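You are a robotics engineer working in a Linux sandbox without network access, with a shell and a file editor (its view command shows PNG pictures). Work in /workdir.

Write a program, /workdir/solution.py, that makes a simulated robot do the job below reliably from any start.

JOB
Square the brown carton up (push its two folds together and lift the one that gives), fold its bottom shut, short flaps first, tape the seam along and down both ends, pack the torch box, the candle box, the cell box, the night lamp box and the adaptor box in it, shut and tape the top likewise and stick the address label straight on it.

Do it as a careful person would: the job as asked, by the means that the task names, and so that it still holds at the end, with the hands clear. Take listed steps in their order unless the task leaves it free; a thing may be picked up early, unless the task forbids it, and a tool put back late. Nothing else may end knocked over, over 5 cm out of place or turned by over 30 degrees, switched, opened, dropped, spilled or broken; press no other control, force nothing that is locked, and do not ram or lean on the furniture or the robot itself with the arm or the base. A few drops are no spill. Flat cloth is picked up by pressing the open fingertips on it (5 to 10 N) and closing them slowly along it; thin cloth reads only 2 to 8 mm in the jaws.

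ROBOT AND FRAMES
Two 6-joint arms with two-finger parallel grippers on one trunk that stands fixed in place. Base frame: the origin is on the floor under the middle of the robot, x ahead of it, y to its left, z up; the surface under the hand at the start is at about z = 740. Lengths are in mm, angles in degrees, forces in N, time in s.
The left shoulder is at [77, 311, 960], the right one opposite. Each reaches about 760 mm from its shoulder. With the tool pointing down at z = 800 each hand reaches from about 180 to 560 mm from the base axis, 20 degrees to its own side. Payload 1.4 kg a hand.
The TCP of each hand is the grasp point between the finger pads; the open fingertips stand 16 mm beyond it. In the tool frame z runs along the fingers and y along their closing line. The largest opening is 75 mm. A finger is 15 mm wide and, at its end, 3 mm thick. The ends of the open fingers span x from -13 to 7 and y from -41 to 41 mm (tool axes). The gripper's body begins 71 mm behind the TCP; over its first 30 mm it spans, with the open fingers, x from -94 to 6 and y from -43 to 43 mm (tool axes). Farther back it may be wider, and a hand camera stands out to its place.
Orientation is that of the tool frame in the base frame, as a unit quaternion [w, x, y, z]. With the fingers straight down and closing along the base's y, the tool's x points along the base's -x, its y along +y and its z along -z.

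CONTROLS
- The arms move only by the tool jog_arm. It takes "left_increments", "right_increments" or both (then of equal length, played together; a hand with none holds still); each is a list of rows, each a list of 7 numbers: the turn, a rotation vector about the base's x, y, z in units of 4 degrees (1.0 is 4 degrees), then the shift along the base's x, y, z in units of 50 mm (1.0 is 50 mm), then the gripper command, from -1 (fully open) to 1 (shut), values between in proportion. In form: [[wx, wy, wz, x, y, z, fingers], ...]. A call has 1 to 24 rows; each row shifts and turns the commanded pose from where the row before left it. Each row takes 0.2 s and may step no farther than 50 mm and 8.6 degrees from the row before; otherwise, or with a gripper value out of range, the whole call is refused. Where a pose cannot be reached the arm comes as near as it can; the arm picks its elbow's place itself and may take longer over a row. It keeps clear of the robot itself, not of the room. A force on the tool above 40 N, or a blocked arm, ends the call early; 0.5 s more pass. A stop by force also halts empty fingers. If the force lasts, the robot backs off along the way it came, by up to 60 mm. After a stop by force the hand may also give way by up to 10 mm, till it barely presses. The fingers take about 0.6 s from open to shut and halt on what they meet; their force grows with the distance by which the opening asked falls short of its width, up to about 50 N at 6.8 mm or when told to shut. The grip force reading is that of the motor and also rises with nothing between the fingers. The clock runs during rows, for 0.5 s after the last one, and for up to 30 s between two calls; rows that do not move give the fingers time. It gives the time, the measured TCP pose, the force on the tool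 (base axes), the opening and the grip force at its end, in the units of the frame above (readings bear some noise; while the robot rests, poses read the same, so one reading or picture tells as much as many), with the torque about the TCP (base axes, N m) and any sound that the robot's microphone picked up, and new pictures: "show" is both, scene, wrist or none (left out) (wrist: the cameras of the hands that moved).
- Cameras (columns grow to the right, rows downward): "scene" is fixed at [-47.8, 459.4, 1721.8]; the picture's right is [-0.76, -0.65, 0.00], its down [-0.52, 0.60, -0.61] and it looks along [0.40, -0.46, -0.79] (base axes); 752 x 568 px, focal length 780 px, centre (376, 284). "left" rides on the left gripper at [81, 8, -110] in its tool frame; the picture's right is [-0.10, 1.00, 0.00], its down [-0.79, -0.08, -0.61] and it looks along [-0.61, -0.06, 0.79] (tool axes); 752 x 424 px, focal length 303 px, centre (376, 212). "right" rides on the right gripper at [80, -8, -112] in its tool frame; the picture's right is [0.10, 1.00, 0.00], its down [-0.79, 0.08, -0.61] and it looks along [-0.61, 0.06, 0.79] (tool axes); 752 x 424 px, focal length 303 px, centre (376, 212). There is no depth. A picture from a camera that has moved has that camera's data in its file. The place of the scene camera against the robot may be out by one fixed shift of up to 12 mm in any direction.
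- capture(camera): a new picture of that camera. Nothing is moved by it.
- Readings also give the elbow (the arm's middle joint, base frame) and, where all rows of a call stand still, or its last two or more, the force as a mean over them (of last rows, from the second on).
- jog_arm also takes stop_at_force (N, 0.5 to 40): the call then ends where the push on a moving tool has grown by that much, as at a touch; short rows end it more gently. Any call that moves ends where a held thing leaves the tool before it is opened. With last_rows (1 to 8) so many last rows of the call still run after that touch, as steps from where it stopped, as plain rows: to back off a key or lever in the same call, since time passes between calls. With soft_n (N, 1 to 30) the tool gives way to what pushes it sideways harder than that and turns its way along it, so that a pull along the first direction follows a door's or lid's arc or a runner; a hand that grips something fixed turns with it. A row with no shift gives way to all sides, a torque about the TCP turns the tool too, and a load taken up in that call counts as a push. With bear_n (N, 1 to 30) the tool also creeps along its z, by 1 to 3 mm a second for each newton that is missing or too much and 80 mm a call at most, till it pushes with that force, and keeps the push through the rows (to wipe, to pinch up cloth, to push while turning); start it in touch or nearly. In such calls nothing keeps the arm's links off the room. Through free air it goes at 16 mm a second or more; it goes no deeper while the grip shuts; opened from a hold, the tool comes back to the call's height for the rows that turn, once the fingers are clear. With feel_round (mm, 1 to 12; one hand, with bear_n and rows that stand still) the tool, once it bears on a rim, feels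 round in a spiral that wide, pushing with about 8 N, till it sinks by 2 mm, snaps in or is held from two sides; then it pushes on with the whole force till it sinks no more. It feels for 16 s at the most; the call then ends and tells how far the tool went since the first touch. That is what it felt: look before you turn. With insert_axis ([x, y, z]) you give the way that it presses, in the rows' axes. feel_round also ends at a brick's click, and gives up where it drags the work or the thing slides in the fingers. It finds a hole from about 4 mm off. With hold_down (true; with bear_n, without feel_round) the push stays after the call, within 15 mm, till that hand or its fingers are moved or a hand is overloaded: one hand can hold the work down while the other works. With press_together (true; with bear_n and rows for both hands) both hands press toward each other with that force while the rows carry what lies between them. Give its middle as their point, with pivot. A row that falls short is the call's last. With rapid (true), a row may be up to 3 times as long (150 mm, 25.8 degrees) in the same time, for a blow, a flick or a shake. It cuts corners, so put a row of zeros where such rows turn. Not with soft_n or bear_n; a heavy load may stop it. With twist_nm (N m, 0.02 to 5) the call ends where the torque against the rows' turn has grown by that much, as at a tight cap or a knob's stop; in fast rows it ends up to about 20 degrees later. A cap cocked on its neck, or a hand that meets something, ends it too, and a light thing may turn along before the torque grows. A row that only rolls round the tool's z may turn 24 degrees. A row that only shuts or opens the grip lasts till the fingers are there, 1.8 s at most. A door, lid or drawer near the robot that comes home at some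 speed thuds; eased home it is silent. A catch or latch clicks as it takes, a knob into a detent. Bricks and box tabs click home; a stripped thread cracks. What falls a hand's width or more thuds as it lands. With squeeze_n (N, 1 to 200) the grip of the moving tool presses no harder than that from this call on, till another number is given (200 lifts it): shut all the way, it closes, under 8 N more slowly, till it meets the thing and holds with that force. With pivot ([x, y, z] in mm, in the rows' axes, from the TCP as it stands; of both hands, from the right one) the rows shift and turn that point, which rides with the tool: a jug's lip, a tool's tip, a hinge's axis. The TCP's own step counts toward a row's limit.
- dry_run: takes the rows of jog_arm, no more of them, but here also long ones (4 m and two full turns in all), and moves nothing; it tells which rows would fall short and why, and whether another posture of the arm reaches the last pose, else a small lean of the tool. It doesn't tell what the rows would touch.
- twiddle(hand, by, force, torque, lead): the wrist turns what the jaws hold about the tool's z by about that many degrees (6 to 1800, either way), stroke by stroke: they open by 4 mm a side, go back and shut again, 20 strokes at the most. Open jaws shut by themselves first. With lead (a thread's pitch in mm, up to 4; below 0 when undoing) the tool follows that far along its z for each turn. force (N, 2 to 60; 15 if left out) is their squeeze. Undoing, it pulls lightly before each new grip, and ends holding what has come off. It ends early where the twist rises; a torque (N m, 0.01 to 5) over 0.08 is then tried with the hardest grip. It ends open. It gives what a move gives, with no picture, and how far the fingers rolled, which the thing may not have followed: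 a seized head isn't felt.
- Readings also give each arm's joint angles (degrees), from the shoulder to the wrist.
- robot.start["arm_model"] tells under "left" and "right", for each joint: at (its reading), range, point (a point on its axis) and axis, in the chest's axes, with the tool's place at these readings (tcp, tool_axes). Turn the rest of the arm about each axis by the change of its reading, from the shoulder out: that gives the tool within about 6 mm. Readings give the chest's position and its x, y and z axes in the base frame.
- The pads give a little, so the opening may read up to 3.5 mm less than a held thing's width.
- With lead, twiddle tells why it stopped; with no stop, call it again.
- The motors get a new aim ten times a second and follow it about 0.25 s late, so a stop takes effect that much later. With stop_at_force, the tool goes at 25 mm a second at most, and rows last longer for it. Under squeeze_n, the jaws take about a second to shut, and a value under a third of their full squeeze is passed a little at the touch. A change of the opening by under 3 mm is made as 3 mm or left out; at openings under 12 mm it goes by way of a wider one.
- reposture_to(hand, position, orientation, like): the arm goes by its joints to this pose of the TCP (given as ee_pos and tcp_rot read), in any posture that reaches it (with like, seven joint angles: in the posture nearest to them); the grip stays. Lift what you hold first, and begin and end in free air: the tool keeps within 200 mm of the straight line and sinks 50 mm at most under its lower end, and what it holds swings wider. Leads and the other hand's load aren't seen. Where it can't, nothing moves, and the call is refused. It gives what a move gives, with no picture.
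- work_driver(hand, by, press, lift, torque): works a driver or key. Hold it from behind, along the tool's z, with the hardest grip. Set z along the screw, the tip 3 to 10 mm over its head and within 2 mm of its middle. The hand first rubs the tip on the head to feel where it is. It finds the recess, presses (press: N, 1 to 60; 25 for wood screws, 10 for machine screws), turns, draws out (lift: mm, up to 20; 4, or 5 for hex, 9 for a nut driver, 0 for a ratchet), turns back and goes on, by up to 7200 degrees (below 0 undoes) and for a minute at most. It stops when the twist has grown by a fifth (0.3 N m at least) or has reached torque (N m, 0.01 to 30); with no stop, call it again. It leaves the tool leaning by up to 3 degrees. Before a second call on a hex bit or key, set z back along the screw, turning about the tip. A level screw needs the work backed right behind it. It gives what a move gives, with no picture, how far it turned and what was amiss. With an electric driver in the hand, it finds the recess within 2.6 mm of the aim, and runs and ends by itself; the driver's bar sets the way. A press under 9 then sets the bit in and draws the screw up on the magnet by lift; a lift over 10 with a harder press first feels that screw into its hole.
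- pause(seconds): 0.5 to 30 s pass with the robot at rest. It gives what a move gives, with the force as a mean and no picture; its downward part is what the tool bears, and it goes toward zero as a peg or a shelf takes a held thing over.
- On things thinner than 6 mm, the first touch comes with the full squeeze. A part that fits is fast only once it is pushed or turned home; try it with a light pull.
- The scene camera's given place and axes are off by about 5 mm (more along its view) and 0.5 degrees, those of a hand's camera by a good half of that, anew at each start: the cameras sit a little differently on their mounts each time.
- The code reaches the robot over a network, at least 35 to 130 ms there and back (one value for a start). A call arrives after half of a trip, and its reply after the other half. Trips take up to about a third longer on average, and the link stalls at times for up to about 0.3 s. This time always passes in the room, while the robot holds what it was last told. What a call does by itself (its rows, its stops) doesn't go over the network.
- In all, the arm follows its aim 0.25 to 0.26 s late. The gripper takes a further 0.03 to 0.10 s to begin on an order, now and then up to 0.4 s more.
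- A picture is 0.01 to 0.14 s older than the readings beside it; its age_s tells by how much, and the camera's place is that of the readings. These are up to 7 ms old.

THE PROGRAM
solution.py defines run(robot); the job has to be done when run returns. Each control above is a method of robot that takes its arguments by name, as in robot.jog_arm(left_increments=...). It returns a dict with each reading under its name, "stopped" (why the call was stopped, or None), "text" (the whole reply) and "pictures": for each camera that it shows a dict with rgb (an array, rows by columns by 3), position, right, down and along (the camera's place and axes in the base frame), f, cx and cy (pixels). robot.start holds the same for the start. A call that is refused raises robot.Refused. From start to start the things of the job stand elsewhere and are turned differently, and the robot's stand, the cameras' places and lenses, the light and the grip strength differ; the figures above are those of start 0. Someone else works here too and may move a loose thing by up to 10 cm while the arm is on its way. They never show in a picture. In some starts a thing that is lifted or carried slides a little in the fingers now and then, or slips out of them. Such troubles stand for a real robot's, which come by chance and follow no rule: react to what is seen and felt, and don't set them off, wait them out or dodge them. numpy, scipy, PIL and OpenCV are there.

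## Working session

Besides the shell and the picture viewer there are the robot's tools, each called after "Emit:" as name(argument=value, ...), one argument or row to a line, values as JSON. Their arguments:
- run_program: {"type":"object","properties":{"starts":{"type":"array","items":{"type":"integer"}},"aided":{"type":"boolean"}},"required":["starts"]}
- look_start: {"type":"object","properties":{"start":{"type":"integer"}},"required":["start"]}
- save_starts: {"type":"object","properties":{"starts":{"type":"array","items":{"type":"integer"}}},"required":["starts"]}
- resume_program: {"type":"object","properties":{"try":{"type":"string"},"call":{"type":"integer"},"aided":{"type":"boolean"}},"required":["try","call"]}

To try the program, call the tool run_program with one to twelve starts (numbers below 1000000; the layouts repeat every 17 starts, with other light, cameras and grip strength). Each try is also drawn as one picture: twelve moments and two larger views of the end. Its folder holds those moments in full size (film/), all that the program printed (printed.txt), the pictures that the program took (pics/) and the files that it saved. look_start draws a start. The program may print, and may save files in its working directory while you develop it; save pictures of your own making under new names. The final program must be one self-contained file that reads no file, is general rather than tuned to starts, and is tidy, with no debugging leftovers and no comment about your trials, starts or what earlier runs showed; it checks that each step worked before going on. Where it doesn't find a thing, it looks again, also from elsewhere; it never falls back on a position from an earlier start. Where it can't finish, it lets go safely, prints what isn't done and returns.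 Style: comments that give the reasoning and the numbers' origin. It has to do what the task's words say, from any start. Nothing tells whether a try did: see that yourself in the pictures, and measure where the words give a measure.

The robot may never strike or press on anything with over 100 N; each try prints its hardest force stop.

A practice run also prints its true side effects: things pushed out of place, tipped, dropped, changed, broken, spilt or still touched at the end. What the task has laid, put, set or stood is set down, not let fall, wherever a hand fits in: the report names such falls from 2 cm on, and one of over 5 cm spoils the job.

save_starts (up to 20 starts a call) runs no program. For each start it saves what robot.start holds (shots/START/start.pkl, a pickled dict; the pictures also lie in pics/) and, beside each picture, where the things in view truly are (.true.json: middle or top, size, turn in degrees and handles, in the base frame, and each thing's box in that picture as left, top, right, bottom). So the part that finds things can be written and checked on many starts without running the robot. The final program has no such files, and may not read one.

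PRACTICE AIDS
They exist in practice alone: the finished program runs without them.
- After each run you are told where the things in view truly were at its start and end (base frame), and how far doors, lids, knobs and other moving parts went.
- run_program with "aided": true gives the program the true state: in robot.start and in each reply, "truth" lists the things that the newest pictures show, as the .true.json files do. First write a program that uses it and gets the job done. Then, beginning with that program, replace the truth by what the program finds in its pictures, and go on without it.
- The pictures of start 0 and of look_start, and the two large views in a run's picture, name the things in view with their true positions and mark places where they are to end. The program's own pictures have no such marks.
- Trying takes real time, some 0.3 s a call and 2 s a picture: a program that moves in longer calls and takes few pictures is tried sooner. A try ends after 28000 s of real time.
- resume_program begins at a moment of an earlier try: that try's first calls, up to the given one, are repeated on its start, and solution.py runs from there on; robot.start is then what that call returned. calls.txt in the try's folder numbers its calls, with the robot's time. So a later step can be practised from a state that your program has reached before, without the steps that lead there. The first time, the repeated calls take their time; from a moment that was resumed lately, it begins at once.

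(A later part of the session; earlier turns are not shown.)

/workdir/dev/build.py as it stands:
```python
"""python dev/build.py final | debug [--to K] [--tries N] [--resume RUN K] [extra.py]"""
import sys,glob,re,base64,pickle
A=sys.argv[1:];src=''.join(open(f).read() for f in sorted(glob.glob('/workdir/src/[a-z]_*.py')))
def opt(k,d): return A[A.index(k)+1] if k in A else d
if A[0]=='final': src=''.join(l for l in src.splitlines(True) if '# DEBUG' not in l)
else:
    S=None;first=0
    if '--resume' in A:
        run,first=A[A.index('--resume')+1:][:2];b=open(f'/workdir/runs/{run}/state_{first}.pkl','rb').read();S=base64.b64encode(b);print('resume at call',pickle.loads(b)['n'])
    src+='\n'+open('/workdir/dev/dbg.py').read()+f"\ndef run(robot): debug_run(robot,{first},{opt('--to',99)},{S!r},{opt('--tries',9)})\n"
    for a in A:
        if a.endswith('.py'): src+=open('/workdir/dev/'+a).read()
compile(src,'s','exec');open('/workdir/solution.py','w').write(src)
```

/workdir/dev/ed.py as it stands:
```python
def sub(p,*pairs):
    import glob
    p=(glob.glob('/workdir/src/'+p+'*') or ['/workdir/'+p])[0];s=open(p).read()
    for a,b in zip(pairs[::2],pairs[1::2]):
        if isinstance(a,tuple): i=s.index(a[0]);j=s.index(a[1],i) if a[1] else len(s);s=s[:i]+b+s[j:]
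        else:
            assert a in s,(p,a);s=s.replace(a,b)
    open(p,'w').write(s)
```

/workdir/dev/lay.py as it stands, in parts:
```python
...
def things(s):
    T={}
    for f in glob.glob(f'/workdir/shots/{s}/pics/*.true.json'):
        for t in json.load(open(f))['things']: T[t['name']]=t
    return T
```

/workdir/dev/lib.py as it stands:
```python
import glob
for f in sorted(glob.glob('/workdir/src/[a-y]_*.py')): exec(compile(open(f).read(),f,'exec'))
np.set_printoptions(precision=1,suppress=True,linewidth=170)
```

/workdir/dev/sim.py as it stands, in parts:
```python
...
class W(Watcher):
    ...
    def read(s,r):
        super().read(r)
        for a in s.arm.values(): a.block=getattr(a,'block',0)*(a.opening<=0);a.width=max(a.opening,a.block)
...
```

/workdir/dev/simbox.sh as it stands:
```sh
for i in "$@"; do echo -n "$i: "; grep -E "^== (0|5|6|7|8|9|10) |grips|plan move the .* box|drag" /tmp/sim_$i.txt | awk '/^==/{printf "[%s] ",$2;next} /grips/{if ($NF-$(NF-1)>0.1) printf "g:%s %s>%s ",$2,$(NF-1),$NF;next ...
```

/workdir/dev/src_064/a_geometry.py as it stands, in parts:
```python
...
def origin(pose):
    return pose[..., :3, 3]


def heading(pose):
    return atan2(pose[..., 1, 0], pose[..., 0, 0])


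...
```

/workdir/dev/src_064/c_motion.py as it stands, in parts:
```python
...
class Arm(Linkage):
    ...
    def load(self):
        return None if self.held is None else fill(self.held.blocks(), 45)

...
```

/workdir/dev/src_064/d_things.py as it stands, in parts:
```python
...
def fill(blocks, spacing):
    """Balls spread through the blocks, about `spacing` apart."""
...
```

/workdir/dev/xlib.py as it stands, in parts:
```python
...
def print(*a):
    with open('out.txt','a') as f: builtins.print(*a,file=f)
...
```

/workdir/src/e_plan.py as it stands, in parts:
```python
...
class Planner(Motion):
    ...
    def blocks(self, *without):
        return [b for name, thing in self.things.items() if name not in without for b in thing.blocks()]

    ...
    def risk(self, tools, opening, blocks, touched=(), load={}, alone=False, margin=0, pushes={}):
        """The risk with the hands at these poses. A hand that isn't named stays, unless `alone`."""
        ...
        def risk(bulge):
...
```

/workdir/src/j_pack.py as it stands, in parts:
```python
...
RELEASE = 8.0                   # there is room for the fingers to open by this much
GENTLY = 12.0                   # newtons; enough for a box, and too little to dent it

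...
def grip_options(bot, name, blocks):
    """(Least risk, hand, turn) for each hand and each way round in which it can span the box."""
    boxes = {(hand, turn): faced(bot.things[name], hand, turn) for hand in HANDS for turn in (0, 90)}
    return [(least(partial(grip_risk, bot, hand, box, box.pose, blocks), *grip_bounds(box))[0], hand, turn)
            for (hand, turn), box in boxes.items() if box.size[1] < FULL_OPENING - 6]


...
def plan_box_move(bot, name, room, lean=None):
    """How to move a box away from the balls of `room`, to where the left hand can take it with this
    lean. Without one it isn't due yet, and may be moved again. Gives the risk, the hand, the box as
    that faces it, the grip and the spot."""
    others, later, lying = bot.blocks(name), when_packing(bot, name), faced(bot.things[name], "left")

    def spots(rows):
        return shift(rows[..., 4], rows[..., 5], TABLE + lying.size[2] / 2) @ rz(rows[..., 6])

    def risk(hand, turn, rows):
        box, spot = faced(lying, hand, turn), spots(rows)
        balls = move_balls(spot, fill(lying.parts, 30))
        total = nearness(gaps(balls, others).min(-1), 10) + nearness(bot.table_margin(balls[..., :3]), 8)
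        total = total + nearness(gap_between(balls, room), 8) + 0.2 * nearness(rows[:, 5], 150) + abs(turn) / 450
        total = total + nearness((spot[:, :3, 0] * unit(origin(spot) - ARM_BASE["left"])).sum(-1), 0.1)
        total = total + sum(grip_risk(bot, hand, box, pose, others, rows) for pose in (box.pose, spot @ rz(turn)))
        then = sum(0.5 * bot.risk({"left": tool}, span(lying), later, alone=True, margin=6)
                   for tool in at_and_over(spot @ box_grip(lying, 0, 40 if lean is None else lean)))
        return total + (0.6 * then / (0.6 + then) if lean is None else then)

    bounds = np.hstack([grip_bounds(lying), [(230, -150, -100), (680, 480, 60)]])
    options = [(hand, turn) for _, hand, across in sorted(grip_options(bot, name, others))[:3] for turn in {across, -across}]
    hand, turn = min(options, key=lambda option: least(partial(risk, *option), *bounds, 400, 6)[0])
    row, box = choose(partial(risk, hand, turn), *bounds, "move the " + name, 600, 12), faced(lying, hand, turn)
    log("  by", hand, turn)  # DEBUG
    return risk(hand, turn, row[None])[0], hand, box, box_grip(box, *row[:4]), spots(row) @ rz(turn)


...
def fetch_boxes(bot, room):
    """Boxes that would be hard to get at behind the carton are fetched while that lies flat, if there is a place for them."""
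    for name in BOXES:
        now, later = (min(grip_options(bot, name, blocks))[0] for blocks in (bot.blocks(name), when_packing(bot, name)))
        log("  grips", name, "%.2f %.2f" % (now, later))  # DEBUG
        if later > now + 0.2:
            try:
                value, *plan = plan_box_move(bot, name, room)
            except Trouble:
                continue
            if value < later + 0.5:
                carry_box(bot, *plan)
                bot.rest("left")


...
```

```bash
cd /workdir; grep -n "def table_at" -A16 src/d_*.py; grep -n "def board_at" -A10 src/d_*.py
```

```text
129:def table_at(pose):
130-    """The table's top. Its parts are the spaces to keep out of: the strip at its back where spares
131-    are kept, the wall behind it, and what stands on the benches to its left and right."""
132-    border = [b for s in (-1, 1) for b in (block((335 * s, 0, 0), (30, 930, 1)), block((0, 450 * s, 0), (700, 30, 1)))]
133-    return Thing(pose, [block((260, 0, 30), (180, 930, 60)), block((400, 0, 300), (100, 2000, 600)),
134-                        block((0, 700, 35), (700, 400, 70)), block((0, 840, 100), (700, 400, 200)),
135-                        block((230, 700, 130), (240, 440, 260)), block((50, -740, 125), (600, 400, 250))],
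136-                 [("grey", block((0, 0, 0), TABLE_SIZE))], [("grey", strip) for strip in border])
137-
138-
139-class Carton(Thing):
140-    """A tube of four walls with a flap at both ends of each.
141-
142-    The origin is the tube's middle, z its axis and x the way of the seams. `corner` is the angle
143-    between the walls; `flaps[level, side]` is 0 in line with the wall and 90 when shut."""
144-
145-    def __init__(self, pose, corner=90.0):
123:def board_at(pose):
124-    """The leaflet that leans at the back of the table."""
125-    sheet = ry(BOARD_LEAN), vec(2, 420, 297) / 2
126-    return Thing(pose, [sheet], [("white", sheet)])
127-
128-
129-def table_at(pose):
130-    """The table's top. Its parts are the spaces to keep out of: the strip at its back where spares
131-    are kept, the wall behind it, and what stands on the benches to its left and right."""
132-    border = [b for s in (-1, 1) for b in (block((335 * s, 0, 0), (30, 930, 1)), block((0, 450 * s, 0), (700, 30, 1)))]
133-    return Thing(pose, [block((260, 0, 30), (180, 930, 60)), block((400, 0, 300), (100, 2000, 600)),
```

View /workdir/shots/16/pics/000_scene.png

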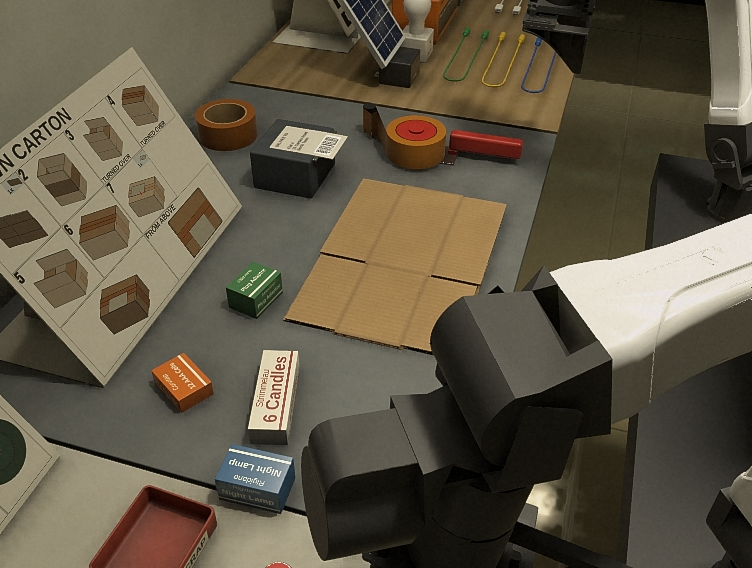

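```bash
cd /workdir && cat > /tmp/q1.py <<'E'
import sys
sys.argv=['x']
src=open('/workdir/dev/sim.py').read().split("if __name__")[0]
exec(src)
OUT=sys.stdout
b=pickle.load(open('/tmp/sim_16_10.pkl','rb'))
name='adaptor box'
for n,t in b.things.items(): print(n,origin(t.pose).round(), heading(t.pose) if 'heading' in globals() else '')
print(sorted(grip_options(b,name,b.blocks(name))))
room=fill(b.things['carton'].blocks(),110)
t0=time.time()
import types
_least=least
def least(risk,*a):
    v,r=_least(risk,*a)
    print('   least',getattr(risk,'args',('',))[-2:] if risk.__class__ is partial and risk.func.__name__=='risk' else '',round(float(v),2),r.round())
    return v,r
try: print(plan_box_move(b,name,room,35)[:2])
except Trouble as e: print(e)
print(time.time()-t0)
E
export OMP_NUM_THREADS=1 OPENBLAS_NUM_THREADS=1; timeout 500 python /tmp/q1.py; grep -n "^def search" -A22 src/a_*.py
```

```text
carton [459.  72. 794.] -26.48824862578011
table [ 696. -198.  740.] -0.4482491221217765
feeder [ 741. -361.  815.] 0.4056533106098092
board [892. -37. 873.] -0.2971403933011532
adaptor box [704. -37. 760.] 78.31055820790407
gun [ 416. -360.  769.] -92.54462195574038
[(np.float64(0.42871487132434843), 'right', 0), (np.float64(6.077958463452241), 'right', 90), (np.float64(16.809041118576904), 'left', 90), (np.float64(3200.2213707774113), 'left', 0)]
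   least  3200.22 [-10.  60.  20.  12.]
   least  17.29 [-10.  54.  -4. -12.]
   least  0.43 [-10.  51. -20.  -8.]
   least  7.17 [ 5. 45. 20. 12.]
   least ('right', 0) 1.53 [   4.   54.  -20.   -7.  406. -127.    4.]
   least ('right', 90) 23.47 [ -10.   54.   10.  -10.  444. -128.  -14.]
   least ('right', -90) 12.69 [ 10.  47.  17.  11. 377. -83.  39.]
   least ('left', 90) 21.45 [  -9.   54.   -5.  -11.  393. -150.  -78.]
   least ('left', -90) 48.27 [ -6.  55.  -0.  -5. 380. -96.  36.]
   least ('right', 0) 1.28 [ -3.  52. -20.  -8. 418. -91.  15.]
   least ('right', 0) 1.21 [-10.  52. -18.  -9. 413. -84.  16.]
   least ('right', 0) 1.21 [-10.  52. -19.  -8. 414. -87.  16.]
  plan move the adaptor box [-10.   51.7 -18.6  -8.5 413.7 -87.1  15.9] risk 1.21
     why risk150:-87 grip_risk4:6 | | grip_risk4:6 | | | |
  by right 0
(np.float64(1.2083277078991908), 'right')
4.416600704193115
114:def search(merit, low, high, samples=400, rounds=7, rng=np.random.default_rng(0)):
115-    """The row of numbers between low and high with the greatest merit, and that merit.
116-
117-    Rows are drawn at random, anew each time; then the best are crossed, and varied less and less."""
118-    low, high = np.array(low, float), np.array(high, float)
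119-    rows = rng.uniform(low, high, (samples, len(low)))
120-    merits = np.concatenate([merit(part) for part in np.array_split(rows, 1 + samples // 300)])
121-    shape = (80, len(low))
122-    for done in np.linspace(0, 1, rounds):
123-        best = np.argsort(-merits)[:int(18 - 15 * done ** 0.5)]
124-        crossed = np.arange(len(low)) < rng.integers(1, 3 * len(low), (shape[0], 1))
125-        new = np.where(crossed, rows[rng.choice(best, shape[0])], rows[rng.choice(best, shape[0])])
126-        varied = rng.random(shape) < 3.5 / len(low)
127-        new = np.clip(new + varied * rng.normal(size=shape) * (high - low) * 0.2 * 0.1 ** done, low, high)
128-        rows, merits = np.vstack([rows[best], new]), np.r_[merits[best], merit(new)]
129-    return rows[np.argmax(merits)], merits.max()
130-
131-
```

```bash
cd /workdir && python - <<'E'
exec(open('/workdir/dev/ed.py').read())
sub('j_',
'''    options = [(hand, turn) for _, hand, across in sorted(grip_options(bot, name, others))[:3] for turn in {across, -across}]
''',
'''    grips = grip_options(bot, name, others)
    options = [(hand, turn) for value, hand, across in grips if value < min(grips)[0] + 1 for turn in {across, -across}]
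''',
'''plan_box_move(bot, name, room)
            except''','''plan_box_move(bot, name, room, USUAL_LEAN)
            except''',
'if value < later + 0.5:','if value < min(later + 0.5, 2):',
'40 if lean is None else lean)))','USUAL_LEAN if lean is None else lean)))',
'''GENTLY = 12.0 ''','''USUAL_LEAN = 40.0               # most boxes go in with the hand leaning on them by about this
GENTLY = 12.0 ''')
E
export OMP_NUM_THREADS=1 OPENBLAS_NUM_THREADS=1; timeout 570 python dev/sim.py 16,7,1,10,13,2 --to 11 --over 12; sh dev/simbox.sh 16 7 1 10 13 2
```

```text
16 ok sim 577s calls 311 pics 124 cpu 78s 
     fold the flaps  risk 1.43 (palm:2 | | | | | | risk0.05:0 | | | | risk2:3) 
     turn the carton over  risk 1.60 (| | | | | joint:4 finger:-2 |) 
     !! IK tip_over 401 left [ 20.2  65.5  25.8  48.9  34.3 -20.6] -7.4 
     move the cell box  risk 2.07 (risk8:1 risk150:-45 | | | | | | joint:2)
7 ok sim 613s calls 328 pics 128 cpu 80s 
     move the candle box  risk 1.58 (risk8:1 risk8:9 risk150:167 | | | | | |) 
     fold the flaps  risk 1.26 (palm:4 | | | | | | | | | |) 
     move the adaptor box  risk 3.00 (risk150:-122 risk0.1:0 grip_risk4:-2 | | grip_risk4:-2 | | | |)
10 ok sim 574s calls 310 pics 125 cpu 70s 
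     move the cell box  risk 1.61 (risk150:155 grip_risk4:-1 | | grip_risk4:-1 | | | |) 
     fold the flaps  risk 2.57 (palm:4 | | | | | | risk0.05:0 | | | | palm:-2)
1 ok sim 622s calls 338 pics 135 cpu 90s 
     fold the flaps  risk 1.77 (palm:1 | | | | | | risk0.05:0 | | | | risk2:3)
13 ok sim 563s calls 308 pics 125 cpu 62s 
     fold the flaps  risk 1.21 (palm:4 | | | | | | | | | |)
2 ok sim 613s calls 322 pics 127 cpu 78s 
     move the adaptor box  risk 1.38 (risk150:-122 | | | | | joint:-33 palm:-24 | joint:-30 palm:-20) 
     fold the flaps  risk 1.75 (palm:5 | | | | | | risk0.05:0 | | | | risk2:2)
16: [0] g:torch 0.03>0.14 g:candle 0.03>0.53 candle(0.48) [5] [6] torch(0.62) [7] [8] cell(2.07) [9] night(0.38) [10] adaptor(1.20) 
7: [0] torch(0.44) candle(1.00) g:candle 0.02>0.29 candle(1.58) g:night 0.02>0.27 night(0.35) [5] candle(0.80) [6] torch(0.69) [7] [8] cell(0.29) [9] [10] adaptor(3.00) 
1: [0] candle(0.56) cell(0.24) night(1.11) adaptor(0.86) [5] [6] torch(0.44) [7] [8] cell(0.21) [9] [10] 
10: [0] adaptor(0.24) g:candle 0.02>2.81 candle(0.49) g:cell 0.09>3.46 cell(1.61) [5] [6] [7] [8] cell(0.10) [9] [10] 
13: [0] g:candle 0.02>22.57 candle(0.09) [5] [6] [7] [8] cell(0.13) [9] night(0.46) [10] adaptor(0.41) 
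2: [0] candle(0.07) night(0.22) adaptor(1.38) g:adaptor 0.03>0.17 [5] [6] [7] [8] cell(0.07) [9] [10] adaptor(0.62) 
```

```bash
cd /workdir && python dev/build.py debug --tries 14 && python -c "import ast;ast.parse(open('solution.py').read())" && cp -r src dev/src_065
```

```text
(no output)
```

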